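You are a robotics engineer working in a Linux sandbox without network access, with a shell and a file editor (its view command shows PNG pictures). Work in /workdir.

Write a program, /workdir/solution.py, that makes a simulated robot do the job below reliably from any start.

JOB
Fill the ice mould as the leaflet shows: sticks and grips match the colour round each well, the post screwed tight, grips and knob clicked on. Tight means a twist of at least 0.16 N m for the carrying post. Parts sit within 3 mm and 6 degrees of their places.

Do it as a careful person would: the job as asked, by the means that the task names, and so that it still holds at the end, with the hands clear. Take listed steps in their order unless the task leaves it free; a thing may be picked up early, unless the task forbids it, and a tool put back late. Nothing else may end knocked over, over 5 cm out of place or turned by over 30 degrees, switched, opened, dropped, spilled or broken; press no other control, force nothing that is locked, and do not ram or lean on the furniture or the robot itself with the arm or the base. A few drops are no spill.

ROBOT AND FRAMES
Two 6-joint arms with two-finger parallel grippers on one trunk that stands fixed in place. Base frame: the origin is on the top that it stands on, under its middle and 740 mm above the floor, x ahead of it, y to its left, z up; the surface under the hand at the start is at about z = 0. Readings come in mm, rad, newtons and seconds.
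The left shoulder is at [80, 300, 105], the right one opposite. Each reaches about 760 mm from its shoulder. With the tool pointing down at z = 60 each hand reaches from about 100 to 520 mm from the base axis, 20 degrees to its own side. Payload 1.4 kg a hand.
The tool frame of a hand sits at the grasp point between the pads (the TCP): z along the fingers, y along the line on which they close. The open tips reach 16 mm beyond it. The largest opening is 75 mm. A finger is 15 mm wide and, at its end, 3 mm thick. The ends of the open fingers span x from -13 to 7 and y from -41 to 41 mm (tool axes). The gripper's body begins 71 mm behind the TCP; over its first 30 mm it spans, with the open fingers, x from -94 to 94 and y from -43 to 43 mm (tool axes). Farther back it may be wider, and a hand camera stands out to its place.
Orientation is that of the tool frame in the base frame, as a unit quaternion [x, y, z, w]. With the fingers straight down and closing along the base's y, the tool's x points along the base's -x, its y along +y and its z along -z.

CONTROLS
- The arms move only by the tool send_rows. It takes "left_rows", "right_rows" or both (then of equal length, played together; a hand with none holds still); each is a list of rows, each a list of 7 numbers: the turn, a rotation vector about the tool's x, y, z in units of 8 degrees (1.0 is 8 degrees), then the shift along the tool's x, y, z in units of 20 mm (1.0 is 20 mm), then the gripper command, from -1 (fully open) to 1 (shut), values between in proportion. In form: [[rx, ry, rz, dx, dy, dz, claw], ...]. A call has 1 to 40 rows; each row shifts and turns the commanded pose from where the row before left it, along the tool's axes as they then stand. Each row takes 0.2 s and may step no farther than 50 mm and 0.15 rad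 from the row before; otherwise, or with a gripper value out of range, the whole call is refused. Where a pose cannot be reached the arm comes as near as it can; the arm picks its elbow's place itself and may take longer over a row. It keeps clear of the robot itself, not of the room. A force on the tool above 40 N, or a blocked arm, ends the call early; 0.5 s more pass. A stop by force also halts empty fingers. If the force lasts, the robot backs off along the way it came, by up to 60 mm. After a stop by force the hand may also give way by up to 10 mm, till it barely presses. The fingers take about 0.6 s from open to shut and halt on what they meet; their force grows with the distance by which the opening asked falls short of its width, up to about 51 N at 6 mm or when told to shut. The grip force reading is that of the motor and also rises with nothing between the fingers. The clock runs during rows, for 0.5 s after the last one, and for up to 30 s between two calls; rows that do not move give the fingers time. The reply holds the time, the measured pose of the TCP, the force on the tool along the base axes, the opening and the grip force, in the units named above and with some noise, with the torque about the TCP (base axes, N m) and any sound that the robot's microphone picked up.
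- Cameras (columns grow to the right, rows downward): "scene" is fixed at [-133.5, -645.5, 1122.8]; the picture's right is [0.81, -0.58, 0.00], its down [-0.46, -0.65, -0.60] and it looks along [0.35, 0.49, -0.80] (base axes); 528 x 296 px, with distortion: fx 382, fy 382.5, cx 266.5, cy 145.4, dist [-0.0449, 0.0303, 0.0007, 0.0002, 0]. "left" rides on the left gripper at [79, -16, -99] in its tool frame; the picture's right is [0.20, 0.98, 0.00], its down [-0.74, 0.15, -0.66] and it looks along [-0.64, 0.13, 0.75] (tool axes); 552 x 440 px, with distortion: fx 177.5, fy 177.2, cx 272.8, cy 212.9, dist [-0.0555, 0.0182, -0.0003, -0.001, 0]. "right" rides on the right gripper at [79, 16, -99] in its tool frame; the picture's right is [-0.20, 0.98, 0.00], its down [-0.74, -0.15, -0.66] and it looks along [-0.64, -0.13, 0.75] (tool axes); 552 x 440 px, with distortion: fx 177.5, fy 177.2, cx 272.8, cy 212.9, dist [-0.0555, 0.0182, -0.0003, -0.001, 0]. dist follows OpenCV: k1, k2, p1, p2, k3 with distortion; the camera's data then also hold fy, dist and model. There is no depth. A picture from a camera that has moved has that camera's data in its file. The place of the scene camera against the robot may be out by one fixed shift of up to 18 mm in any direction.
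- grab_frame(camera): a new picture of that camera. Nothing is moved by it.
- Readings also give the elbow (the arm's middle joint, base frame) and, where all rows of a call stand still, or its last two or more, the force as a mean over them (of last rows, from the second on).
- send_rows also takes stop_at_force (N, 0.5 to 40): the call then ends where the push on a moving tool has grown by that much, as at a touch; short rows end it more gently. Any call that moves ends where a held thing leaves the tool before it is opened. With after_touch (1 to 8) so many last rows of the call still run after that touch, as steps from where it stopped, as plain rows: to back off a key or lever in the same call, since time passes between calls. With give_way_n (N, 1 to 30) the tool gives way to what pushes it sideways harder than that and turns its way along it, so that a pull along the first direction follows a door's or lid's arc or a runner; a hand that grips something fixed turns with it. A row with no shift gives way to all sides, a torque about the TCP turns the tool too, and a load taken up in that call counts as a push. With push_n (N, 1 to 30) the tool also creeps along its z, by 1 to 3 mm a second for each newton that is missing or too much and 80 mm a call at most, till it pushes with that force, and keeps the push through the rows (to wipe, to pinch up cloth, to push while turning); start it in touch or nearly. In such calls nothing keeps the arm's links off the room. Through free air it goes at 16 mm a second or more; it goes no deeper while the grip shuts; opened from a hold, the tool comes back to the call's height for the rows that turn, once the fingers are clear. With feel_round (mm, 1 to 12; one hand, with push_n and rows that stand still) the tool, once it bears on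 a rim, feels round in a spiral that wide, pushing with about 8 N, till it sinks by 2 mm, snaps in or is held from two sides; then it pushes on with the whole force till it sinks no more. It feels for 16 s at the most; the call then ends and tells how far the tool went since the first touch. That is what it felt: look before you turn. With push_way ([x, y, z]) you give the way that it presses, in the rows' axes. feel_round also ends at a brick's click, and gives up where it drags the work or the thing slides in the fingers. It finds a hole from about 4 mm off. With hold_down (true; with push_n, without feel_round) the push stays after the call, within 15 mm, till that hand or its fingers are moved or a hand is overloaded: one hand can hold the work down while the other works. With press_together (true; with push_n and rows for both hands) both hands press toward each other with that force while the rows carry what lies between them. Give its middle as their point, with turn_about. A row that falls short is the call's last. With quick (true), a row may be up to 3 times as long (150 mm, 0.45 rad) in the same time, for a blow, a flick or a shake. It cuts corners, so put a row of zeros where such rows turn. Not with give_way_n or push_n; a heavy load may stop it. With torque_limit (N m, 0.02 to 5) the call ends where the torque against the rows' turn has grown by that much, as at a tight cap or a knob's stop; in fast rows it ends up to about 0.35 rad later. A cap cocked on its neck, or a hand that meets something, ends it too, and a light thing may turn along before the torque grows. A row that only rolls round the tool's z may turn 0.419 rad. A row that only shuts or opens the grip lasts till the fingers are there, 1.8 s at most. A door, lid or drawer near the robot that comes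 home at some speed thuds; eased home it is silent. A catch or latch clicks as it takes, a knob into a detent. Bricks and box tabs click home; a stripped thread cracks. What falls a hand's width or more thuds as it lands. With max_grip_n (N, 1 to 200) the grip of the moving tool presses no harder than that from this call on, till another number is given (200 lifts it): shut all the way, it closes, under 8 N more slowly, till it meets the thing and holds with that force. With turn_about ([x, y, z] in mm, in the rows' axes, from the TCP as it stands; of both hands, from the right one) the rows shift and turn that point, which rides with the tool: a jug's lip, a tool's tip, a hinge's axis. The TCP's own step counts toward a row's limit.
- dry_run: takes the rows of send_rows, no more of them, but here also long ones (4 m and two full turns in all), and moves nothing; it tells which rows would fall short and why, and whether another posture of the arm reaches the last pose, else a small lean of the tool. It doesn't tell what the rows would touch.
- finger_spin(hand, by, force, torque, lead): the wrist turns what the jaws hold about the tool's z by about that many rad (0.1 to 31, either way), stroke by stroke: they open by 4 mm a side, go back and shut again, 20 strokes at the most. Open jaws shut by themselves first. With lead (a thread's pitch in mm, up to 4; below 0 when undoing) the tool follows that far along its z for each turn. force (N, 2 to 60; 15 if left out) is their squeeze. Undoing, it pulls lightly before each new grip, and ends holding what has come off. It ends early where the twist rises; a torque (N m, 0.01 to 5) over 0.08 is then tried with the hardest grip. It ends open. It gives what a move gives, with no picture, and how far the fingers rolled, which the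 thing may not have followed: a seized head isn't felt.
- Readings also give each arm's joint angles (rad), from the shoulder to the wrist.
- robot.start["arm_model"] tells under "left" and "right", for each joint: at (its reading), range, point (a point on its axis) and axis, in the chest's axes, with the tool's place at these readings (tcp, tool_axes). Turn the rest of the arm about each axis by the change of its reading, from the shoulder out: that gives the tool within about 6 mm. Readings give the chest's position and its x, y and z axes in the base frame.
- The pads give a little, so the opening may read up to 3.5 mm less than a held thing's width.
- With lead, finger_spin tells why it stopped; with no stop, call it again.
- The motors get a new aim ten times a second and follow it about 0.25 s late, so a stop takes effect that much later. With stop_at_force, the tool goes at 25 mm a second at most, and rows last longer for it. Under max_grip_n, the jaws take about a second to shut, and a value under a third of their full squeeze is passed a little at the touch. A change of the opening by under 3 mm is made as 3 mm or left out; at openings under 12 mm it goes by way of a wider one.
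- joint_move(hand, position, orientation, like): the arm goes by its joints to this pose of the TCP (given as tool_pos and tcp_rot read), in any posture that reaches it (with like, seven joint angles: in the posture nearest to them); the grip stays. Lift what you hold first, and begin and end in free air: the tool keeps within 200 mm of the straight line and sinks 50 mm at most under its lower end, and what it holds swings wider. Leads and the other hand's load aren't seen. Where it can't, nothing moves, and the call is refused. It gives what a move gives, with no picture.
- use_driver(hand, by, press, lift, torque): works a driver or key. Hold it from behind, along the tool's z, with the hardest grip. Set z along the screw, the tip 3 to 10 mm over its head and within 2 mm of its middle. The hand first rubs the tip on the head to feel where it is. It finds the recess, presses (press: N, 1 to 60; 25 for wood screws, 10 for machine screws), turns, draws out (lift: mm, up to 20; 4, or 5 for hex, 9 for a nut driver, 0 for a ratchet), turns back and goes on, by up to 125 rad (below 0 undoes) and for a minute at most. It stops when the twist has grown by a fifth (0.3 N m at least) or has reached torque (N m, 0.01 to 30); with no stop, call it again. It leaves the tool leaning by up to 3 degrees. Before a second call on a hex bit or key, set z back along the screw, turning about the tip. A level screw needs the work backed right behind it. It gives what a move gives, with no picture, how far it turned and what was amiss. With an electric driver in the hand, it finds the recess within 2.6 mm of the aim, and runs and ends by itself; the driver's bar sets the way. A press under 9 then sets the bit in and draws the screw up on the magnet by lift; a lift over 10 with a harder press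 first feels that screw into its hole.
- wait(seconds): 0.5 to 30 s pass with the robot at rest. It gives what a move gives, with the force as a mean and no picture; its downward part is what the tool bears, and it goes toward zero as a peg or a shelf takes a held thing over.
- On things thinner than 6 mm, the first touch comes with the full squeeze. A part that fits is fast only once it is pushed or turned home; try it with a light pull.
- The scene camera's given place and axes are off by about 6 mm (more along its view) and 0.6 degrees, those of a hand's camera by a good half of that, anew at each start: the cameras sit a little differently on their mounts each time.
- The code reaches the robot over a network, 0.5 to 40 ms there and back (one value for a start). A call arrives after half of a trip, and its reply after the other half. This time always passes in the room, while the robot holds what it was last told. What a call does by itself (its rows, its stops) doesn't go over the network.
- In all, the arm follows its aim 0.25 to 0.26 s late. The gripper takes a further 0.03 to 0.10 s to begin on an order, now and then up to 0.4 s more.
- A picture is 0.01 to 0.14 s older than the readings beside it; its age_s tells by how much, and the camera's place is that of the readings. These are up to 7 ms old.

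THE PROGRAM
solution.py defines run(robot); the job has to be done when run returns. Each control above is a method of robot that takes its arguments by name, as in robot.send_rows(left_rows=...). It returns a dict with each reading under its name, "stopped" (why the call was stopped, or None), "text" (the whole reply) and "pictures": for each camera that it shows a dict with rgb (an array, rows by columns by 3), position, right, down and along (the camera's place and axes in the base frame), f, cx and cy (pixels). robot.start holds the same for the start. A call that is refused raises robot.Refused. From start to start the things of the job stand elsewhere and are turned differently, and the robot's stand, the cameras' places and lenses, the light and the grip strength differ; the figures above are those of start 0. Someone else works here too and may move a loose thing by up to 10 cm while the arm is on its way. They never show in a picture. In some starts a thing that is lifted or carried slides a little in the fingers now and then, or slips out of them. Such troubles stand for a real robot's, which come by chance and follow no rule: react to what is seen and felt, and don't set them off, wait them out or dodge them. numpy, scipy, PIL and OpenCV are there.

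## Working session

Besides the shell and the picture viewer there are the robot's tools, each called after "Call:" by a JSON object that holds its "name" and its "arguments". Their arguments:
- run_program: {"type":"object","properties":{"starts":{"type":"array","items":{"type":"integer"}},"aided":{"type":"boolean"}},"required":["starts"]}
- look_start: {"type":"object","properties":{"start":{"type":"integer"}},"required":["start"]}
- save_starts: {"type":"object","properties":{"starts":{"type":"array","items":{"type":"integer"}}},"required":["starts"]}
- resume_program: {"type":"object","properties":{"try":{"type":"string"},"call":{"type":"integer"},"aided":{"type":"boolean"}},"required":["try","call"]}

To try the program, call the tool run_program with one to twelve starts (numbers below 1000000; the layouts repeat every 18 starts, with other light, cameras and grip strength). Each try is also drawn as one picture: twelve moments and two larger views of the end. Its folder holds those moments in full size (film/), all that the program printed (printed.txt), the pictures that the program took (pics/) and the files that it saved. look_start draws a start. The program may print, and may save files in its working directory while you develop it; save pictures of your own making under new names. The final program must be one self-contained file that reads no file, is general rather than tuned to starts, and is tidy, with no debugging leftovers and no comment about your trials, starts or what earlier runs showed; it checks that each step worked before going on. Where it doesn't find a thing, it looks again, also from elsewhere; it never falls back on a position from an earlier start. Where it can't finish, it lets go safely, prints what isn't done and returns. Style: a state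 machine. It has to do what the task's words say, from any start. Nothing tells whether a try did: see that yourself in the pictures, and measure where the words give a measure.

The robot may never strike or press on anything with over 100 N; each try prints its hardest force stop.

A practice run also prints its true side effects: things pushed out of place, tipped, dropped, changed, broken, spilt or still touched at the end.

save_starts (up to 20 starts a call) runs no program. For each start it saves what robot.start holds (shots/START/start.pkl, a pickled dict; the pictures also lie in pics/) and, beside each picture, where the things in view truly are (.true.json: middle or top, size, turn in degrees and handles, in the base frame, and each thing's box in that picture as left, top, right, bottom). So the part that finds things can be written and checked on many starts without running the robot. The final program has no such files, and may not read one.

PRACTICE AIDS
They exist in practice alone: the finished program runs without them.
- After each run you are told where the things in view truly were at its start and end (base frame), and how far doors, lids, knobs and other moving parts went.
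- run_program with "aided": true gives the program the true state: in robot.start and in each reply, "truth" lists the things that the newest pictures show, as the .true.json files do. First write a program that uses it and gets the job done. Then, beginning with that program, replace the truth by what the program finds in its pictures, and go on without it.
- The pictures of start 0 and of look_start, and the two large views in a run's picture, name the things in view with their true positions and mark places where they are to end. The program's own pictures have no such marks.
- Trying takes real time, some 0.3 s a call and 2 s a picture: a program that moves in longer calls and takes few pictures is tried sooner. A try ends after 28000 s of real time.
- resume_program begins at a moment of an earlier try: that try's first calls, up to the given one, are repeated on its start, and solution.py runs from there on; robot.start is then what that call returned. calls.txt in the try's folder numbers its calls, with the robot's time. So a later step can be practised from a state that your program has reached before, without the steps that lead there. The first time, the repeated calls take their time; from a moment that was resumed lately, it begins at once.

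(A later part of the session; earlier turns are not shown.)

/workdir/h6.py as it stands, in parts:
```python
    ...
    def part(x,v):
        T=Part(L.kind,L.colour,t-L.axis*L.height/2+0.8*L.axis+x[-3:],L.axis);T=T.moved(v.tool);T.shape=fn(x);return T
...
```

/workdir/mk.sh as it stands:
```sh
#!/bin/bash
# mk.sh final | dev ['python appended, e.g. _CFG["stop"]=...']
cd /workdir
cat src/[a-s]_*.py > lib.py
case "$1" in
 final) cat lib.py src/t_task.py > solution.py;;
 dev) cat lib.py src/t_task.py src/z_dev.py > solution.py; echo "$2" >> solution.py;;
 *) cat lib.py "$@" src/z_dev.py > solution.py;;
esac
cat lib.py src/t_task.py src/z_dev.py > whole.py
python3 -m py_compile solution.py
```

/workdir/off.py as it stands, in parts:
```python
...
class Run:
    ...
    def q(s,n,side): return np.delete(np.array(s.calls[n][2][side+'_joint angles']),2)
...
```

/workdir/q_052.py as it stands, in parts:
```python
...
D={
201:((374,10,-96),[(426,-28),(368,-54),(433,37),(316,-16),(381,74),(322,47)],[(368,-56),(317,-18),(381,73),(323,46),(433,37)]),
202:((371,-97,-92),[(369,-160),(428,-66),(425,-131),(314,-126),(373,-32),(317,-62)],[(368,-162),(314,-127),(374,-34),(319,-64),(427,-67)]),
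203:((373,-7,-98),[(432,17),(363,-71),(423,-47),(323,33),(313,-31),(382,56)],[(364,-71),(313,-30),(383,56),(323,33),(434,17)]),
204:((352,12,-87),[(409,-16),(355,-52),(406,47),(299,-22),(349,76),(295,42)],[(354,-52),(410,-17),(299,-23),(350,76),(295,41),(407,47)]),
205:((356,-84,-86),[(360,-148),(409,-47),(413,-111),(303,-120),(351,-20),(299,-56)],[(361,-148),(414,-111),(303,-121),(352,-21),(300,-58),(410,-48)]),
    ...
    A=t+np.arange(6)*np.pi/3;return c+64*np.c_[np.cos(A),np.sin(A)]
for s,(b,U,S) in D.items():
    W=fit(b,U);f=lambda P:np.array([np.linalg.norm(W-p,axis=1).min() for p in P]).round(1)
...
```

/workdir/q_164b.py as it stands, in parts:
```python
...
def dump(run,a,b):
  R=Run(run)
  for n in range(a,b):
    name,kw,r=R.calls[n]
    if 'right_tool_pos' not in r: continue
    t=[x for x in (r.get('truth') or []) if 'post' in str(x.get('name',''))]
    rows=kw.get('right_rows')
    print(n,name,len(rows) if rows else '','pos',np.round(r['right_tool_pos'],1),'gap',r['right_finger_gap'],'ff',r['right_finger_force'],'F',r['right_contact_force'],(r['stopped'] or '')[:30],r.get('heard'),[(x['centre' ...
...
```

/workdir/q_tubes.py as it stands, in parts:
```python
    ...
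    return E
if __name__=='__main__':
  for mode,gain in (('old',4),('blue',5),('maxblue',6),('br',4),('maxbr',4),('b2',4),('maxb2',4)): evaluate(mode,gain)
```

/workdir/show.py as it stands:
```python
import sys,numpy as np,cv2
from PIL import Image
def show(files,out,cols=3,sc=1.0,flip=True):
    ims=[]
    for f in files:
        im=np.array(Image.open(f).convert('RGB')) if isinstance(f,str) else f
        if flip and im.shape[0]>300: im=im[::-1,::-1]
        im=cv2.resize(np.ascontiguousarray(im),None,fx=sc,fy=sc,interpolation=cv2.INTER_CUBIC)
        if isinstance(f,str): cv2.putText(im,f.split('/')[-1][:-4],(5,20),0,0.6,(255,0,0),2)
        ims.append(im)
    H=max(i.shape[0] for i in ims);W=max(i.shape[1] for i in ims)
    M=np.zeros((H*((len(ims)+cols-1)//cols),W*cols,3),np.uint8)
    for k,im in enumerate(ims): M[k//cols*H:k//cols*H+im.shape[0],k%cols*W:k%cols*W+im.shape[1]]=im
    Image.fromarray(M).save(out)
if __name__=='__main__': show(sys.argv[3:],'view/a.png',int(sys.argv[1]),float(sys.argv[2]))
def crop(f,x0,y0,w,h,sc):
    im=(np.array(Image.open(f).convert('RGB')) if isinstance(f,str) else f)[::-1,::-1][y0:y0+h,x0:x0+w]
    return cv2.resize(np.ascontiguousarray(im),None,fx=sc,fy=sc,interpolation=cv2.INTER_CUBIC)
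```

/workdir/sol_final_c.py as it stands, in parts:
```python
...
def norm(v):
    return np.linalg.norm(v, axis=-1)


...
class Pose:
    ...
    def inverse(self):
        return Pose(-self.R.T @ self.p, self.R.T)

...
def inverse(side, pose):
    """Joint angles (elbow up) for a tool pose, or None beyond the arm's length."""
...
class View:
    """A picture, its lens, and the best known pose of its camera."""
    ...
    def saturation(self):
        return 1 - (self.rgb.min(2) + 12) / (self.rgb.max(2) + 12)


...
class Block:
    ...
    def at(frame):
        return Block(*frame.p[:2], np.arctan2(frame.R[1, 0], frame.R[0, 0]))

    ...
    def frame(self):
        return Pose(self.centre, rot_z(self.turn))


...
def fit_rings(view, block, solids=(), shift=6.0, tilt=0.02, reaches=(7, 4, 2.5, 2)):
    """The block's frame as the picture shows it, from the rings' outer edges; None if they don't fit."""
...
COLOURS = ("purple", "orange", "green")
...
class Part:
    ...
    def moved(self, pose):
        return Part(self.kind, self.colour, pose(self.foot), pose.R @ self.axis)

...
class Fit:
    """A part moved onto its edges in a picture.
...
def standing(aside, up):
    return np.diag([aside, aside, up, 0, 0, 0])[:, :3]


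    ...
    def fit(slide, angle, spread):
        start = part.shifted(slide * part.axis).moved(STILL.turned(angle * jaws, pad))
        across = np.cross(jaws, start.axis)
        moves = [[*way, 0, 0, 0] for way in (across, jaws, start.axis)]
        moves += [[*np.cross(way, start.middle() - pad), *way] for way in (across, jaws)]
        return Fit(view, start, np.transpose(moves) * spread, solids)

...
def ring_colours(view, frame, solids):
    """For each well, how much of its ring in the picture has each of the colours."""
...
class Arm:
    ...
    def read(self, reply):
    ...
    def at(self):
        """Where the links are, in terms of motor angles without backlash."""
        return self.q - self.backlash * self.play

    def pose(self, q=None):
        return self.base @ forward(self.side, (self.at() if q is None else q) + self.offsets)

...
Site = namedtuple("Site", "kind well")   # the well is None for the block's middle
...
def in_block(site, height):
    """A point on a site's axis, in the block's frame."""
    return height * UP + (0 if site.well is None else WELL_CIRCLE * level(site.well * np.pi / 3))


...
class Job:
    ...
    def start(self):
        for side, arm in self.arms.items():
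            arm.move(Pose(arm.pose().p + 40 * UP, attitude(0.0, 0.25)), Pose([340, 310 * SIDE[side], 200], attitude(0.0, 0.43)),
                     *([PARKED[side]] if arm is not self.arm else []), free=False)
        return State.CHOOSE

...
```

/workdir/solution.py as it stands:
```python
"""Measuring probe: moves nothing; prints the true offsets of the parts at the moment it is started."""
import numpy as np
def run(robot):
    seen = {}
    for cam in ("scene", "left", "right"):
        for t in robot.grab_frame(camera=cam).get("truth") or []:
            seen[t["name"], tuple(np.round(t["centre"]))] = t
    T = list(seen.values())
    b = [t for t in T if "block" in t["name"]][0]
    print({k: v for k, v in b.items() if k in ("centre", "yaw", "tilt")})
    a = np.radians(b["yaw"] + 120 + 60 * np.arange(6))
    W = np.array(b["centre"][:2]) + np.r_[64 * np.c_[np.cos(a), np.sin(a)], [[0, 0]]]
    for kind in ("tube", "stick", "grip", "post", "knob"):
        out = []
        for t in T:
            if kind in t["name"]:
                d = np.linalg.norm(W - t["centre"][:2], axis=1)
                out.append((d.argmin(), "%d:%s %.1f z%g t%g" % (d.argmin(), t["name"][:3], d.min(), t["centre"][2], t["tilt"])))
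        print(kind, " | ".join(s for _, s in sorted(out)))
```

```bash
cd /workdir && cp sol_final_c.py solution.py; cat q_cen.py q_later.py; ls runs | tail -60 | tr '\n' ' '
```

```text
from off import *
import os
rows=[];E=[]
for d in sorted(sum((glob.glob('runs/%s*'%p) for p in sys.argv[1:]),[])):
    R=Run(os.path.basename(d));st=R.states
    for i,s in enumerate(st[:-1]):
        if s['state']!='CENTRE': continue
        j=whole._loads(s['job']);n=max(k for k in R.looks if k<=s['n']);j.arm.view=R.view(n);f=j.fit_seated(j.move.site,standing(2,.05))
        o=rot_z(-j.heading)@(f.part.foot-j.table.seated(j.move.site).moved(j.frame).foot)
        prev=[x for x in st[:i] if x['state']=='RELEASE'][-1];jp=whole._loads(prev['job']);lo=rot_z(-jp.heading)@jp.frame.R@jp.load_offset()
        fresh=st[i-2]['state']=='RELEASE'
        rows.append([j.resets,fresh,*o[:2],*lo[:2],f.agreed,['CHOOSE','ALIGN','CHECK','RECOVER','RELEASE'].index(st[i+1]['state']),COLOURS.index(f.part.colour)])
        if st[i+1]['state']=='CHECK':
            j2=whole._loads(st[i+1]['job']);m=st[i+1]['n']-1;a=j2.arm
            q=np.delete(np.array(R.calls[m][2][a.side+'_joint angles']),2);print(d[9:],m,'pad-stick',rot_z(-j2.heading)@(a.pose(q)(PAD)-f.part.foot),R.calls[m][2][a.side+'_contact_force'])
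x=np.array(rows);print(len(x),Counter(x[:,7]))
for l,m in(('first',(x[:,0]==0)&(x[:,1]==1)),('again',(x[:,0]>0)&(x[:,1]==1))):
    print(l,m.sum(),'seen',x[m,2:4].mean(0),x[m,2:4].std(0),'arm',x[m,4:6].mean(0),x[m,4:6].std(0),'seen-arm',(x[m,2:4]-x[m,4:6]).mean(0),(x[m,2:4]-x[m,4:6]).std(0))
    for c in range(3): k=m&(x[:,8]==c);print('   ',COLOURS[c],k.sum(),(x[k,2:4]-x[k,4:6]).mean(0),(x[k,2:4]-x[k,4:6]).std(0))
print('agreed',np.percentile(x[:,6],[0,5,50]))
from off import *
import os
d=sorted(glob.glob('runs/%s*'%sys.argv[1]))[int(sys.argv[2])]
R=Run(os.path.basename(d));st=R.states
jl=whole._loads(st[-1]['job']);B=jl.table.block
prev={}
for n in sorted(R.calls):
    T=R.calls[n][2].get('truth')
    if not T: continue
    b=[t for t in T if 'block' in t['name']]
    if not b: continue
    b=b[0];turn=B.turn+wrap(np.radians(b['yaw']+120)-B.turn,np.pi/3)
    s=[x for x in st if x['n']<n][-1]
    for t in T:
        if not any(k in t['name'] for k in('stick','tube','grip')) or 'tray' in t['name']: continue
        c=np.array(t['centre'],float)-[*b['centre'][:2],0]
        if not 55<norm(c[:2])<73 or c[2]>{'s':46,'t':37,'g':78}['s' if 'stick' in t['name'] else 't' if 'tube' in t['name'] else 'g']: continue
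        k=int(np.round((np.arctan2(c[1],c[0])-turn)/(np.pi/3)))%6
        o=c[:2]-64*level(turn+k*np.pi/3)[:2];key=(k,t['name'])
        if k==int(sys.argv[3]) and (key not in prev or norm(prev[key]-o)>0.3):
            j=whole._loads(s['job']);print(n,s['state'],j.move.site,key,o.round(1),c[2],'tilt',t['tilt'])
        prev[key]=o
print(T[0])
042_start91 042_start93 042_start94 043_start147 043_start148 043_start149 043_start150 043_start151 043_start152 043_start153 043_start154 043_start155 043_start156 043_start157 043_start158 045_start1 045_start140 045_start158 045_start3 046_start146 046_start153 046_start159 046_start160 046_start161 046_start162 046_start163 046_start164 046_start165 046_start166 046_start167 046_start168 047_start164 048_start164 049_start146 050_start146 051_start169 051_start170 051_start171 051_start172 051_start173 051_start174 051_start175 051_start176 051_start178 051_start181 051_start182 051_start200 052_start201 052_start202 052_start203 052_start204 052_start205 052_start206 052_start207 052_start208 052_start209 052_start210 052_start211 052_start212 053_start205 
```

```bash
cd /workdir && sed -n 1,150p src/c_parts.py; sed -n 195,260p src/c_parts.py
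```

```text
# ---------------------------------------------------------------- parts

# Each shape is a stack of cylinders (radius, from, to), measured from its foot.
SHAPES = {
    "post": [(9.7, 0, 79), (13.6, 79, 100), (5.0, 100, 114)],
    "tube": [(14.3, 0, 2.5), (17.0, 2.5, 50)],
    "stick": [(8.8, 0, 2.5), (10.7, 2.5, 59.3), (10.0, 59.3, 60.3)],
    "grip": [(20.7, 0, 29), (19.3, 29, 30.5), (8.0, 30.5, 48), (6.9, 48, 49)],
    "knob": [(14.2, 0, 1), (15.2, 1, 18.5), (19.4, 18.5, 20), (21.0, 20, 28.5), (18.4, 28.5, 31)],
}
TOP_EDGES = {"post": ("plain", 13.3, 100), "tube": ("ridge", 15.25, 50), "stick": ("plain", 10.0, 60.3)}
COLLAR = {"post": 18, "stick": 12}
WEIGHTS = {"post": 1.5}
COLOURS = ("purple", "orange", "green")

# grasp: height of the pads above the part's foot; opening: of the jaws, to go round it.
# Then heights of its foot above the block: where it meets what it goes on, and at home; and the steps by which
# it is lowered, each as the height aimed at and the height that it has to get below.
Handling = namedtuple("Handling", "grasp opening entry seat steps")
HANDLING = {
    "post": Handling(88, 44, 14, 0, ((6.5, 10.5), (1, 9))),
    "tube": Handling(36, 48, 0, -19, ((-8, -4), (-20, -14))),
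    "stick": Handling(53, 36, 31, -15, ((22.5, 26.5), (-4, 4))),
    "grip": Handling(45, 32, 43, 20, ((26, 28.5), (22.5, 26.5))),
    "knob": Handling(22, 56, 114, 100, ((106.5, 110.5), (100, 107))),
}
HIDDEN = {"tube": 21, "stick": 48}   # so much of a seated part is out of sight
CLICKING = ("grip", "knob")
HOVER = 40.0


class Part:
    def __init__(self, kind, colour, foot, axis=UP):
        self.kind, self.colour, self.foot, self.axis = kind, colour, np.array(foot, float), unit(np.array(axis, float))
        self.shape = SHAPES[kind]
        self.height, self.radius = self.shape[-1][2], max(step[0] for step in self.shape)

    def __str__(self):
        return " ".join(filter(None, [self.colour, self.kind]))

    def moved(self, pose):
        return Part(self.kind, self.colour, pose(self.foot), pose.R @ self.axis)

    def shifted(self, by):
        return Part(self.kind, self.colour, self.foot + by, self.axis)

    def laid(self, spot, heading):
        """The part as it rests on its side, with its middle over a spot."""
        radius, low, _ = max(self.shape)
        slope = (radius - self.shape[0][0]) / low if low > self.height / 2 else 0.0
        foot = spot + (radius - slope * low) * UP - self.height / 2 * level(heading)
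        return Part(self.kind, self.colour, foot, level(heading) + slope * UP)

    def middle(self):
        return self.foot + self.axis * self.height / 2

    def lies(self):
        return self.axis[2] < 0.7

    def leans(self):
        return not self.lies() and norm(self.axis[:2]) > 0.1

    def width(self, height):
        """What the pads feel at this height over the foot."""
        return 2 * max((radius for radius, low, high in self.shape if low - 4 < height < high + 6), default=-FULL_GAP)

    def surface(self):
        return np.vstack([self.circle(radius, height, 0, 8)[0] for radius, low, high in self.shape
                          for height in np.linspace(low, high, int((high - low) / 20) + 2)])

    def cylinders(self):
        """Upright cylinders (x, y, radius, top) that contain the part."""
        if self.lies():
            return [[x, y, radius + 1, z + radius] for radius, low, high in self.shape
                    for x, y, z in self.foot + np.arange(low, high + 4, 8)[:, None] * self.axis]
        return [[*self.foot[:2], radius, self.foot[2] + high] for radius, _, high in self.shape
                if not any(wider > radius and higher > high for wider, _, higher in self.shape)]

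    def blocks(self, eye, points, margin, beyond=1.0):
        """Whether the line of sight to each point (or so many times as far) passes through the part."""
        start, rays = eye - self.foot, points - eye
        z, dz = start @ self.axis, rays @ self.axis
        dz = np.where(abs(dz) < 1e-6, 1e-6, dz)
        start, rays = start - z * self.axis, rays - dz[:, None] * self.axis
        a, b = (rays * rays).sum(1) + 1e-9, rays @ start
        hit = np.zeros(len(points), bool)
        for radius, low, high in self.shape:
            root = b * b - a * (start @ start - (radius + margin) ** 2)
            half = np.sqrt(np.maximum(root, 0))
            t0, t1 = (low - margin - z) / dz, (high + margin - z) / dz
            enter = np.maximum(np.maximum((-b - half) / a, np.minimum(t0, t1)), 0)
            leave = np.minimum(np.minimum((half - b) / a, np.maximum(t0, t1)), beyond)
            hit |= (root > 0) & (enter < leave)
        return hit

    def outline(self, eye, spacing=2.0):
        """Points on the part's silhouette, the directions along it, and those out of it."""
        toward = eye - self.foot
        toward = toward - (toward @ self.axis) * self.axis
        pieces = []
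        for radius, low, high in self.shape:
            pieces += [self.circle(radius, low, -1, spacing), self.circle(radius, high, 1, spacing)]
            if norm(toward) > 1.05 * radius:
                heights = np.arange(low + spacing, high - spacing / 2, spacing)[:, None]
                for graze in np.arccos(radius / norm(toward)) * np.array([1, -1]):
                    radial = rot(graze * self.axis) @ unit(toward)
                    pieces.append(np.broadcast_arrays(self.foot + heights * self.axis + radius * radial, self.axis, radial))
        edge = np.concatenate(pieces, 1)
        return edge[:, ~self.blocks(eye, edge[0] + 0.05 * edge[2], 0.0, beyond=9.0)]

    def circle(self, radius, height, facing, spacing):
        u = unit(np.cross(self.axis, [0.8, 0.5, 0.3]))
        angles = np.arange(0, 2 * np.pi, spacing / radius)[:, None]
        radial = np.cos(angles) * u + np.sin(angles) * np.cross(self.axis, u)
        points = self.foot + height * self.axis + radius * radial
        return np.array([points, np.cross(self.axis, radial), radial + facing * self.axis])

    def edges(self, eye, sunk):
        """The edges to be looked for, each with the way in which it shows; the lowest so many mm are out of sight."""
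        outline = self.outline(eye)
        heights = (outline[0] - self.foot) @ self.axis
        if self.kind not in TOP_EDGES:
            return [("colour", outline[:, heights > sunk])]
        style, radius, height = TOP_EDGES[self.kind]
        top = self.circle(radius, height, 0, 1.5)
        return [("plain" if self.kind == "post" else "colour", outline[:, (heights > sunk) & (abs(heights - height) > 0.1)]),
                (style, top[:, ~self.blocks(eye, top[0] + 0.1 * self.axis, 0.0)])]


# The colour of each part: direction in RGB, range of brightness, and the angle at which a colour is no longer like it.
NEUTRAL = (0.577, 0.577, 0.577)
LOOKS = {
    ("stick", "green"): ((0.56, 0.76, 0.33), 50, 170, 0.22), ("grip", "green"): ((0.44, 0.80, 0.41), 110, 300, 0.22),
    ("stick", "orange"): ((0.89, 0.44, 0.13), 140, 290, 0.25), ("grip", "orange"): ((0.85, 0.48, 0.20), 180, 350, 0.18),
    ("stick", "purple"): ((0.81, 0.35, 0.46), 55, 180, 0.25), ("grip", "purple"): ((0.64, 0.38, 0.67), 110, 340, 0.22),
    ("tube", None): (NEUTRAL, 250, 400, 0.13), ("knob", None): (NEUTRAL, 170, 450, 0.09),
    ("post", None): (NEUTRAL, 130, 450, 0.11),
}


def likeness(rgb, kind, colour):
    """From 0 to 1, how much each pixel has the part's hue."""
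    direction, low, _, limit = LOOKS[kind, colour]
    brightness = norm(rgb) + 1e-3
    angle = np.arccos(np.minimum(rgb @ unit(np.array(direction)) / brightness, 1))
    return (np.clip(1 - angle / limit, 0, 0.8) / 0.8 * (brightness > 0.6 * low)).astype(np.float32)


def edge_strength(view, part, style, at, normals, reach):
                rows += list(np.column_stack([errors - swell * total[-1], height > 1, *slopes, np.full(len(at), swell)]))
            if len(rows) < 15:
                return
            rows = np.array(rows)
            errors, found, slopes = rows[:, 0], rows[:, 1], rows[:, 2:]
            step, information = robust_step(slopes, errors, found / 0.8 ** 2, np.eye(len(total)), -total, max(reach / 2, 1.0))
            total += step
        self.part, self.shown = part.moved(motion(total)), len(rows) / count
        fitting = found * (abs(errors - slopes @ step) < 0.9)
        self.agreed, self.ends_agreed = np.mean(fitting), np.average(fitting, weights=abs(slopes[:, 2]))
        self.covariance = spread @ np.linalg.inv(information)[:-1, :-1] @ spread.T


LYING = np.diag([5, 5, 5, 0.1, 0.1, 0.1])


def standing(aside, up):
    return np.diag([aside, aside, up, 0, 0, 0])[:, :3]


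def leaning_fits(view, part, others):
    """The fits of a part that has tipped over in its collar, one way or another."""
    fits = []
    for way in level(np.arange(8) * np.pi / 4):
        guess = Part(part.kind, part.colour, part.foot, UP + 0.17 * way)
        turns = [[*np.cross(turn, guess.middle() - guess.foot), *turn] for turn in 0.05 * np.eye(3)[:2]]
        fits.append(Fit(view, guess, np.c_[standing(1.5, 1.0), np.transpose(turns)], others, COLLAR[part.kind], (7, 5, 3, 2)))
    return [fit for fit in fits if fit.part.leans()]


def held_at(load):
    """How far from the foot of a held part (tool frame) the pads are."""
    return (PAD - load.foot) @ load.axis


def fills(load, gap, slide=0.0):
    """Whether a held part, slid so far along its axis, is as wide as the gap between the fingers."""
    return abs(load.width(held_at(load) - slide) - gap) < 5


def slides(load, gap):
    """How far a held part may have slid along its axis."""
    back = np.arange(3.5, max(held_at(load) - HANDLING[load.kind].grasp, 0) + 4, 3.5)
    return [slide for slide in (0, *back, *np.arange(-3.5, -33, -3.5)) if fills(load, gap, slide)]


# How far a part may settle in the jaws as it is lifted: across the pads, toward one of them, along its axis,
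# and in turns about the first two. A stick swings on its way out of its collar, and hangs askew when taken by its top.
SHIFTED, SWUNG, ASKEW = (1.2, 0.4, 1.2, 0, 0), (1.2, 0.4, 1.2, 0, 0.025), (0.2, 0.4, 1.2, 0.03, 0)


def fit_load(view, tool, load, solids, settle, knocked):
    """The held part (tool frame): as it was, unless the picture shows clearly that it has slid or swivelled.

    With a way to settle, a good fit close by is taken as well; a knocked part is readily believed to have swivelled."""
    part, jaws, pad = load.moved(tool), tool.R[:, 1], tool(PAD)

    def fit(slide, angle, spread):
        start = part.shifted(slide * part.axis).moved(STILL.turned(angle * jaws, pad))
        across = np.cross(jaws, start.axis)
        moves = [[*way, 0, 0, 0] for way in (across, jaws, start.axis)]
        moves += [[*np.cross(way, start.middle() - pad), *way] for way in (across, jaws)]
        return Fit(view, start, np.transpose(moves) * spread, solids)

    def in_hand(fit):
        return fit.part.moved(tool.inverse())
```

```bash
cd /workdir && cat src/b_vision.py | sed -n 1,179p; cat off.py; ls runs/052_start205/pics | head -4; ls runs/052_start205/pics | wc -l; cat runs/052_start205/pics/$(ls runs/052_start205/pics | grep json | tail -1)
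```

```text
# ---------------------------------------------------------------- pictures

BLOCK_RADIUS, BLOCK_TOP, WELL_CIRCLE, RING_RADIUS, TRAY_TOP = 100.0, 30.0, 63.7, 25.1, 4.0


class View:
    """A picture, its lens, and the best known pose of its camera."""

    def __init__(self, picture):
        rgb = picture["rgb"].astype(np.float32)
        cast = rgb[385:435, 235:285].mean((0, 1)) * [0.975, 1.0, 1.01]   # the gripper's grey body
        self.rgb = (rgb * cast.mean() / cast).astype(np.float32)
        self.focal = np.array([picture["f"], picture.get("fy", picture["f"])])
        self.centre = np.array([picture["cx"], picture["cy"]])
        self.dist = np.array(picture.get("dist", np.zeros(5)), float)
        u, _, v = np.linalg.svd(np.array([picture["right"], picture["down"], picture["along"]], float).T)
        self.pose = Pose(picture["position"], u @ v)
        self.free = np.ones(self.rgb.shape[:2], np.float32)
        self.free[:4] = self.free[-4:] = self.free[:, :4] = self.free[:, -4:] = 0

    def pixels(self, points, pose=None):
        pose = pose or self.pose
        local = (np.asarray(points, float) - pose.p) @ pose.R
        depth = np.maximum(local[..., 2], 1e-3)
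        x, y = np.clip(local[..., 0] / depth, -9, 9), np.clip(local[..., 1] / depth, -9, 9)
        k1, k2, p1, p2, k3 = self.dist
        r2 = np.minimum(x * x + y * y, 5.0)
        gain = 1 + r2 * (k1 + r2 * (k2 + r2 * k3))
        return np.stack([x * gain + 2 * p1 * x * y + p2 * (r2 + 2 * x * x),
                         y * gain + p1 * (r2 + 2 * y * y) + 2 * p2 * x * y], -1) * self.focal + self.centre

    def sample(self, image, pixels):
        flat = pixels.reshape(-1, 2).astype(np.float32)
        count = len(flat)
        flat = np.vstack([flat, np.zeros((1024 - count % 1024, 2), np.float32)]).reshape(-1, 1024, 2)
        values = cv2.remap(image, flat, None, cv2.INTER_LINEAR, borderMode=cv2.BORDER_REPLICATE)
        return values.reshape(-1, *image.shape[2:])[:count].reshape(pixels.shape[:-1] + image.shape[2:])

    def sees(self, pixels):
        return self.sample(self.free, pixels) > 0.99

    def shows(self, points, pixels, solids, margin):
        """Which points are neither behind the hand nor behind one of the solids."""
        shown = self.sees(pixels)
        for solid in solids:
            shown &= ~solid.blocks(self.pose.p, points, margin)
        return shown

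    def across(self, points, tangents, outward, pose=None):
        """Pixels of points on a curve, and the curve's outward normals in the picture."""
        at = self.pixels(points, pose)
        along = self.pixels(points + 0.1 * tangents, pose) - at
        normals = unit(np.stack([along[..., 1], -along[..., 0]], -1))
        sign = ((self.pixels(points + 0.1 * outward, pose) - at) * normals).sum(-1)
        return at, normals * np.where(sign < 0, -1.0, 1.0)[..., None]

    def profiles(self, image, at, normals, reach):
        """Offsets along the normals, and the image's step (inside less outside) at each of them."""
        offsets = np.arange(-reach - 1, reach + 1.01, 0.25)
        values = self.sample(image, at[:, None] + offsets[:, None] * normals[:, None])
        return offsets[4:-4], values[:, :-8] - values[:, 8:]

    def saturation(self):
        return 1 - (self.rgb.min(2) + 12) / (self.rgb.max(2) + 12)


def peaks(offsets, strength, preference=1.0):
    """Place (finer than a pixel) and height of the best peak in each row."""
    best = (strength * preference).argmax(1)
    rows = np.arange(len(best))
    for _ in range(4):
        near = np.clip(best[:, None] + [0, -1, 1], 0, len(offsets) - 1)
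        best = near[rows, strength[rows[:, None], near].argmax(1)]
    height = strength[rows, best]
    window = np.pad(strength, ((0, 0), (5, 5)))[rows[:, None], best[:, None] + np.arange(11)]
    weight = np.maximum(window - 0.6 * height[:, None], 0)
    place = offsets[best] + 0.25 * (weight @ np.arange(-5, 6)) / (weight.sum(1) + 1e-9)
    return place, np.where((best > 0) & (best < len(offsets) - 1), height, 0.0)


def robust_step(slopes, errors, weights, prior_root, prior_errors, scale):
    """One outlier-proof least-squares step with a Gaussian prior; also gives the information matrix."""
    step = np.zeros(slopes.shape[1])
    for _ in range(6):
        w = weights / (1 + ((errors - slopes @ step) / scale) ** 2) ** 2
        information = slopes.T @ (slopes * w[:, None]) + prior_root.T @ prior_root
        step = np.linalg.solve(information, slopes.T @ (w * errors) + prior_root.T @ prior_root @ prior_errors)
    return step, information


class Block:
    def __init__(self, x, y, turn):
        self.centre, self.turn = np.array([x, y, BLOCK_TOP]), turn

    @staticmethod
    def at(frame):
        return Block(*frame.p[:2], np.arctan2(frame.R[1, 0], frame.R[0, 0]))

    def well(self, k):
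        return self.centre + WELL_CIRCLE * level(self.turn + np.asarray(k) * np.pi / 3)

    def frame(self):
        return Pose(self.centre, rot_z(self.turn))


def search_block(view, pose):
    """How well six coloured rings stand out at their best place in the picture, and that place."""
    cell, origin = 2.0, np.array([60.0, -380.0])
    x, y = np.meshgrid(origin[0] + cell * np.arange(260), origin[1] + cell * np.arange(360), indexing="ij")
    at = view.pixels(np.stack([x, y, np.full_like(x, BLOCK_TOP)], -1), pose)
    seen = view.sees(at)
    coloured = np.clip((view.sample(view.saturation(), at) - 0.22) / 0.13, 0, 1)
    radius = cell * np.hypot(*np.mgrid[-18:19, -18:19])

    def share(image, inner, outer):
        kernel = ((radius > inner) & (radius < outer)).astype(np.float32)
        return cv2.filter2D(image.astype(np.float32), -1, kernel / kernel.sum())

    ring = share(coloured * seen, 18.5, 25) - share(np.where(seen, coloured, 1), 27, 34)
    ring = cv2.blur(cv2.dilate(np.maximum(ring, 0), np.ones((3, 3))), (3, 3))
    padded, best = np.pad(ring, 40), (-1.0, None)
    for turn in np.radians(np.arange(0, 60, 2.0)):
        shifts = np.round(Block(0, 0, turn).well(np.arange(6))[:, :2] / cell).astype(int) + 40
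        score = sum(padded[i:i + 260, j:j + 360] for i, j in shifts) / 6
        if score.max() > best[0]:
            best = (score.max(), Block(*(origin + cell * np.array(np.unravel_index(score.argmax(), score.shape))), turn))
    return best


def chroma_against(view, grey, solids):
    """How colourful each pixel is, compared with the surface at some grey points."""
    at = view.pixels(grey)
    samples = np.vstack([view.sample(view.rgb, at)[view.shows(grey, at, solids, 2.0)] + 1, np.ones(3)])
    rgb = view.rgb / np.median(samples / samples.mean(1, keepdims=True), 0).astype(np.float32)
    return rgb.max(2) - rgb.min(2)


def fit_rings(view, block, solids=(), shift=6.0, tilt=0.02, reaches=(7, 4, 2.5, 2)):
    """The block's frame as the picture shows it, from the rings' outer edges; None if they don't fit."""
    outward = np.tile(level(np.arange(60) * np.pi / 30), (6, 1))
    points = np.repeat(block.well(np.arange(6)), 60, 0) + RING_RADIUS * outward
    tangents = np.cross(UP, outward)
    chroma = chroma_against(view, points + 4 * outward, solids)
    prior = np.diag([1 / shift, 1 / shift, 1 / shift, 1 / tilt, 1 / tilt, 1 / max(tilt, shift / 150), 1 / 0.15])
    total, pose = np.zeros(7), view.pose
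    for reach in reaches:
        at, normals = view.across(points, tangents, outward, pose)
        open_ = view.shows(points, at, solids, 2.0)
        if open_.sum() < 30:
            return None
        at, normals, used = at[open_], normals[open_], points[open_]
        errors, height = peaks(*view.profiles(chroma, at, normals, reach))
        errors -= total[6]
        found = height > 10
        moves = [pose.shifted(0.01 * e) for e in np.eye(3)] + [pose.turned(1e-4 * e, block.centre) for e in np.eye(3)]
        slopes = np.stack([((view.pixels(used, moved) - at) * normals).sum(1) / size
                           for moved, size in zip(moves, [0.01] * 3 + [1e-4] * 3)] + [np.ones(len(at))], 1)
        step, _ = robust_step(slopes, errors, found / 0.3 ** 2, prior, -total, max(reach / 2.5, 0.7))
        total += step
        pose = view.pose.turned(total[3:6], block.centre).shifted(total[:3])
    agree = found & (abs(errors - slopes @ step) < 0.6)
    if agree.sum() < 30 or agree.mean() < 0.55:
        return None
    return view.pose @ pose.inverse() @ block.frame()


def find_block(view, solids, turn):
    """The block's frame, wherever it is in the picture and though the camera's tilt is badly known; or None.

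    Of the six like frames it is that nearest to the given turn; the solids stand in it."""
    across, given = np.cross(UP, unit(view.pose.R[:, 2] * [1, 1, 0])), view.pose
    poses = [given.turned(tilt * across, given.p).shifted(-160 * tilt * UP) for tilt in (0, 0.05, -0.05, 0.1, -0.1)]
    (_, block), view.pose = max(((search_block(view, pose), pose) for pose in poses), key=lambda found: found[0][0])
    block.turn = turn + wrap(block.turn - turn, np.pi / 3)
    frame = fit_rings(view, block, [part.moved(block.frame()) for part in solids], 15, 0.06, (10, 7, 4, 2.5, 2, 2))
    frame, view.pose = frame and given @ view.pose.inverse() @ frame, given
    return frame

from whole import *
import whole
import pickle,glob,sys,time
from show import show
np.set_printoptions(precision=2,suppress=True,linewidth=200)
class Run:
    def __init__(s,name):
        s.dir=sorted(glob.glob('/workdir/runs/%s/'%name))[0];f=open(s.dir+'rec.pkl','rb');s.calls={};s.looks={};s.states=[];n=None;pend=[]
        while True:
            try: x=pickle.load(f)
            except Exception: break
            if x[0]=='start': s.start=x[2]
            elif x[0]=='note':
                if n is None: n=x[2]['n']
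                if x[1]=='look': s.looks[x[2]['n']]=x[2]['data']
                if x[1]=='state': s.states.append(x[2])
            else: n=(n or 0)+1;s.calls[n]=x
    def job(s,n):
        st=[x for x in s.states if x['n']<=n][-1];j=whole._loads(st['job']);j.state=st["state"];j.table.__dict__.setdefault("begun",True);[a.__dict__.setdefault("mishaps",[]) for a in j.arms.values()];return j
    def view(s,n):
        d=whole._loads(s.looks[n]);r=s.calls[n][2];v=View(r['pictures'][d['side']]);v.__dict__.update(d);v.free*=hand_mask(v,v.mount);v.truth=r.get('truth');v.n=n;return v
    def q(s,n,side): return np.delete(np.array(s.calls[n][2][side+'_joint angles']),2)
    def commands(s,n):
        """joint commands of the rows of call n (valid while never astray)"""
        out=None;cmd={h:forward(h,np.delete(np.array(s.start[h+'_joint angles']),2)) for h in SIDE}
        st=[x for x in s.states if x['n']<n][-1];j=whole._loads(st['job']);cmd={h:a.command for h,a in j.arms.items()}
        for k in range(st['n']+1,n+1):
            name,kw,r=s.calls[k]
            if name=="joint_move": cmd[kw["hand"]]=Pose(kw["position"],Rotation.from_quat(kw["orientation"]).as_matrix())
            if name=='send_rows':
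                h='left' if 'left_rows' in kw else 'right';out=[]
                for row in kw[h+'_rows']:
                    cmd[h]=cmd[h]@Pose(np.array(row[3:6])*20,rot(np.radians(8)*np.array(row[:3])));out.append(inverse(h,cmd[h]))
        return h,np.array(out)
def draw(v,curves,sc=2,pose=None,box=None,col=(255,0,0)):
    im=cv2.resize(np.clip(v.rgb,0,255).astype(np.uint8),None,fx=sc,fy=sc,interpolation=cv2.INTER_CUBIC)
    for k,X in enumerate(curves):
        if len(X)==0: continue
        uv=v.pixels(X,pose) if X.shape[-1]==3 else X
        for u in uv:
            if abs(u).max()<2000: cv2.circle(im,tuple(np.round(((u+.5)*sc-.5)*8).astype(int)),7,[(255,0,0),(0,255,255),(255,255,0),(0,0,255)][k%4] if col is None else col,-1,cv2.LINE_AA,3)
    if box is not None:
        x,y,w,h=[int(b*sc) for b in box];im=np.pad(im,((h,h),(w,w),(0,0)))[y+h-h//2:y+2*h-h//2,x+w-w//2:x+2*w-w//2]
    return im[::-1,::-1].copy()
def rings(b): return np.repeat(b.well(np.arange(6)),40,0)+RING_RADIUS*np.tile(level(np.arange(40)*np.pi/20),(6,1))
def out(ims,cols=3): show(ims,'/workdir/view/a.png',cols,flip=False)
class Done(BaseException): pass
class Replay:
    class Refused(Exception): pass
    def __init__(s,R,n=0,stop=10**9): s.R,s.start,s.n,s.stop=R,R.start,n,stop
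    def __getattr__(s,name):
        def call(**kw):
            s.n+=1
            if s.n>s.stop or s.n not in s.R.calls: raise Done
            c=s.R.calls[s.n];assert c[0]==name,(s.n,c[0],name);return c[2]
        return call
def replay(R,n0=0,stop=10**9):
    rb=Replay(R,n0,stop)
    if n0: st=[x for x in R.states if x['n']==n0][0];j=whole._loads(st['job'],rb);s=State[st['state']]
    else: j=Job(rb);s=State.START
    try: j.run(s)
    except Done: pass
    return j
000_left.json
000_left.png
000_right.json
000_right.png
484
{"position": [255.7, -141.1, 266.3], "right": [-0.4242, 0.8964, 0.1285], "down": [0.4778, 0.101, 0.8727], "along": [0.7693, 0.4315, -0.4712], "f": 177.5, "cx": 272.8, "cy": 212.9, "fy": 177.2, "dist": [-0.0555, 0.0182, -0.0003, -0.001, 0], "model": "radial", "age_s": 0.127}
```

```bash
cd /workdir && ./mk.sh dev '' && cp sol_final_c.py solution.py && ls runs/052_start205/pics | sed -n 100,112p | tr '\n' ' '; cat > q_track.py <<'E'
"""q_track.py RUN start...: stick offsets over time from the saved pictures of a final run"""
from off import *
import json,os,re
from PIL import Image
exec(open('q_052.py').read().split('for s,(b')[0].replace('def fit(','def wells_fit('))
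def load(f):
    d=json.load(open(f[:-3]+'json'));d['rgb']=np.array(Image.open(f).convert('RGB'));v=View(d)
    dark=(cv2.GaussianBlur(v.rgb,(0,0),1).max(2)<95)&(v.saturation()<0.17)
    dark=cv2.morphologyEx(dark.astype(np.uint8),cv2.MORPH_OPEN,np.ones((5,5)))
    v.free*=1-cv2.dilate(dark,np.ones((7,7)));return v
def track(run,s):
    b,U,S=D[s];blk=Block(b[0],b[1],np.radians(b[2]+120));rows=[]
    F=sorted(glob.glob('runs/%s_start%d/pics/*.png'%(run,s)),key=lambda f:int(f.split('/')[-1].split('_')[0]))
    cols=None
    for f in F[int(len(F)*.36):]:
        v=load(f);n=int(f.split('/')[-1].split('_')[0]);side=f.split('_')[-1][0]
        tubes=[Part('tube',None,in_block(Site('tube',k),-19)) for k in range(6)]+[Part('post',None,np.zeros(3))]
        sol=[p.moved(blk.frame()) for p in tubes]
        fr=fit_rings(v,blk,sol,12,0.05,(10,7,4,2.5,2))
        if fr is None: continue
        sol=[p.moved(fr) for p in tubes];fr=fit_rings(v,Block.at(fr),sol,3,0.05) 
        if fr is None: continue
        for k in range(6):
            c=['orange','purple','green'][k%3] if 0 else None
            best=None
            for c in ([cols[k]] if cols else COLOURS):
                if cols is None: cols=[COLOURS[i] for i in ring_colours(v,fr,sol).argmax(1)];c=cols[k]
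                p=Part('stick',c,in_block(Site('stick',k),-15)).moved(fr)
                oth=[q for q in sol if norm((q.foot-p.foot)[:2])>5]
                best=Fit(v,p,standing(2,.05),oth,48);break
            if best.agreed>0.6 and best.shown>0.5:
                o=blk.frame().R@(fr.inverse()(best.part.foot)-in_block(Site('stick',k),-15));eye=blk.frame().R@fr.inverse()(v.pose.p)-blk.frame().R@in_block(Site('stick',k),30)
                rows.append([n,side=='r',k,*o[:2],best.agreed,best.shown,*eye])
    return np.array(rows,float),cols,blk
if __name__=='__main__':
    for s in map(int,sys.argv[2:]):
        x,cols,blk=track(sys.argv[1],s);pickle.dump((x,cols,blk),open('/tmp/track_%d.pkl'%s,'wb'));print(s,len(x),cols,flush=True)
E
(time OMP_NUM_THREADS=1 python3 q_track.py 052 205 210 201 203 204 206) > /tmp/a.txt 2>&1 &
OMP_NUM_THREADS=1 python3 q_track.py 052 202 211 212 207 208 209 > /tmp/b.txt 2>&1; wait; cat /tmp/a.txt /tmp/b.txt
```

```text
232_left.png 234_left.json 234_left.png 238_left.json 238_left.png 241_left.json 241_left.png 243_left.json 243_left.png 245_left.json 245_left.png 247_left.json 247_left.png 205 189 ['purple', 'green', 'orange', 'purple', 'green', 'orange']
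210 170 ['purple', 'green', 'orange', 'purple', 'orange', 'orange']
201 130 ['purple', 'green', 'orange', 'purple', 'purple', 'purple']
203 54 ['purple', 'green', 'purple', 'purple', 'green', 'orange']
204 125 ['purple', 'green', 'orange', 'purple', 'green', 'orange']
206 182 ['purple', 'green', 'orange', 'purple', 'green', 'purple']

real	2m40.116s
user	2m23.617s
sys	0m1.581s
202 83 ['purple', 'green', 'orange', 'purple', 'green', 'orange']
211 130 ['purple', 'green', 'orange', 'purple', 'purple', 'purple']
212 81 ['purple', 'green', 'orange', 'purple', 'green', 'orange']
207 120 ['purple', 'green', 'orange', 'purple', 'green', 'purple']
208 107 ['purple', 'green', 'orange', 'purple', 'green', 'orange']
209 162 ['purple', 'green', 'orange', 'purple', 'purple', 'orange']
```

```bash
cd /workdir && md5sum solution.py sol_final_c.py && sed -i "s/    cols=None/    cols=['purple','green','orange']*2/" q_track.py && (OMP_NUM_THREADS=1 python3 q_track.py 052 210 201 203 206 > /tmp/a.txt 2>&1 & OMP_NUM_THREADS=1 python3 q_track.py 052 211 207 209 > /tmp/b.txt 2>&1; wait); cat > q_track2.py <<'E'
from off import *
exec(open('q_052.py').read().split('for s,(b')[0].replace('def fit(','def wells_fit('))
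for s in sorted(D):
    x,cols,blk=pickle.load(open('/tmp/track_%d.pkl'%s,'rb'));b,U,S=D[s];W=wells_fit(b,U);S=np.array(S,float);U=np.array(U,float)
    for k in range(6):
        w=W[k];d=norm(S-w);tr=S[d.argmin()]-w if d.min()<10 else np.array([np.nan]*2);tu=U[norm(U-w).argmin()]-w
        m=x[x[:,2]==k];L=m[m[:,1]==0];R=m[m[:,1]==1]
        f=lambda A:'%2d %-13s'%(len(A),np.median(A[:,3:5],0).round(1) if len(A) else '')
        if not norm(tr)<1.9 or (len(m) and norm(np.median(m[:,3:5],0))>1.7): print(s,k,cols[k][:3],'end',tr.round(1),'tube',tu.round(1),'left',f(L),'right',f(R))
E
python3 q_track2.py
```

```text
451da93ebc213e2b9988712ad3112f15  solution.py
451da93ebc213e2b9988712ad3112f15  sol_final_c.py
201 3 pur end [ 1.  -1.7] tube [0.  0.3] left 17 [ 0.5 -1.8]   right 14 [ 0.7 -1.4]  
201 4 gre end [ 0.1 -2.3] tube [ 0.1 -0.3] left 19 [-0.4 -1.2]   right 12 [ 0.  -0.5]  
201 5 ora end [nan nan] tube [-0.3 -0.6] left 11 [-0.1  0.5]   right  9 [0.3 0.6]    
202 2 ora end [ 2.2 -1.6] tube [0.2 0.4] left  0               right 10 [ 1.6 -1.4]  
202 5 ora end [nan nan] tube [-0.2 -0.4] left  5 [ 0.3 -0.9]   right 11 [ 0.6 -1.6]  
203 0 pur end [1.8 0.6] tube [-0.2  0.6] left  0               right  0              
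203 1 gre end [ 1.  -0.1] tube [-0.  -0.1] left  0               right  5 [-3.1  0.9]  
203 5 ora end [nan nan] tube [ 0.2 -0.1] left  1 [-0.6 -0. ]   right 10 [-0.3 -0.2]  
205 0 pur end [ 1.3 -0.4] tube [0.3 0.6] left 23 [ 1.3 -1.1]   right  0              
205 2 ora end [ 1.8 -2.1] tube [ 0.8 -0.1] left  1 [ 0.5 -0.4]   right  6 [ 0.9 -1.3]  
206 4 gre end [-1.2 -1.3] tube [-0.2 -0.3] left 38 [-1.  -1.6]   right  7 [ 0.2 -1.2]  
206 5 ora end [2.1 1.5] tube [ 0.1 -0.5] left 50 [1.2 1.5]     right  3 [0.8 0.8]    
208 2 ora end [0.7 0.3] tube [-0.3  0.3] left  3 [-1.7  1.4]   right  0              
210 3 pur end [-0.6 -2.7] tube [-0.6 -0.7] left 24 [-0.1 -1.5]   right 16 [ 0.1 -0.8]  
211 2 ora end [ 0.8 -1.5] tube [-0.2 -0.5] left  1 [ 0.8 -0.9]   right 13 [ 1.1 -1.4]  
211 5 ora end [ 1.6 -2.2] tube [ 0.6 -0.2] left 21 [ 0.5 -1.5]   right  7 [ 0.9 -1.8]  
212 2 ora end [ 1.3 -1.8] tube [ 0.3 -0.8] left  1 [-0.8  1.1]   right 10 [ 0.3 -1.3]  
212 4 gre end [-0.2  2.3] tube [-0.2  0.3] left  1 [0.3 0.3]     right 19 [1.2 0.4]    
```

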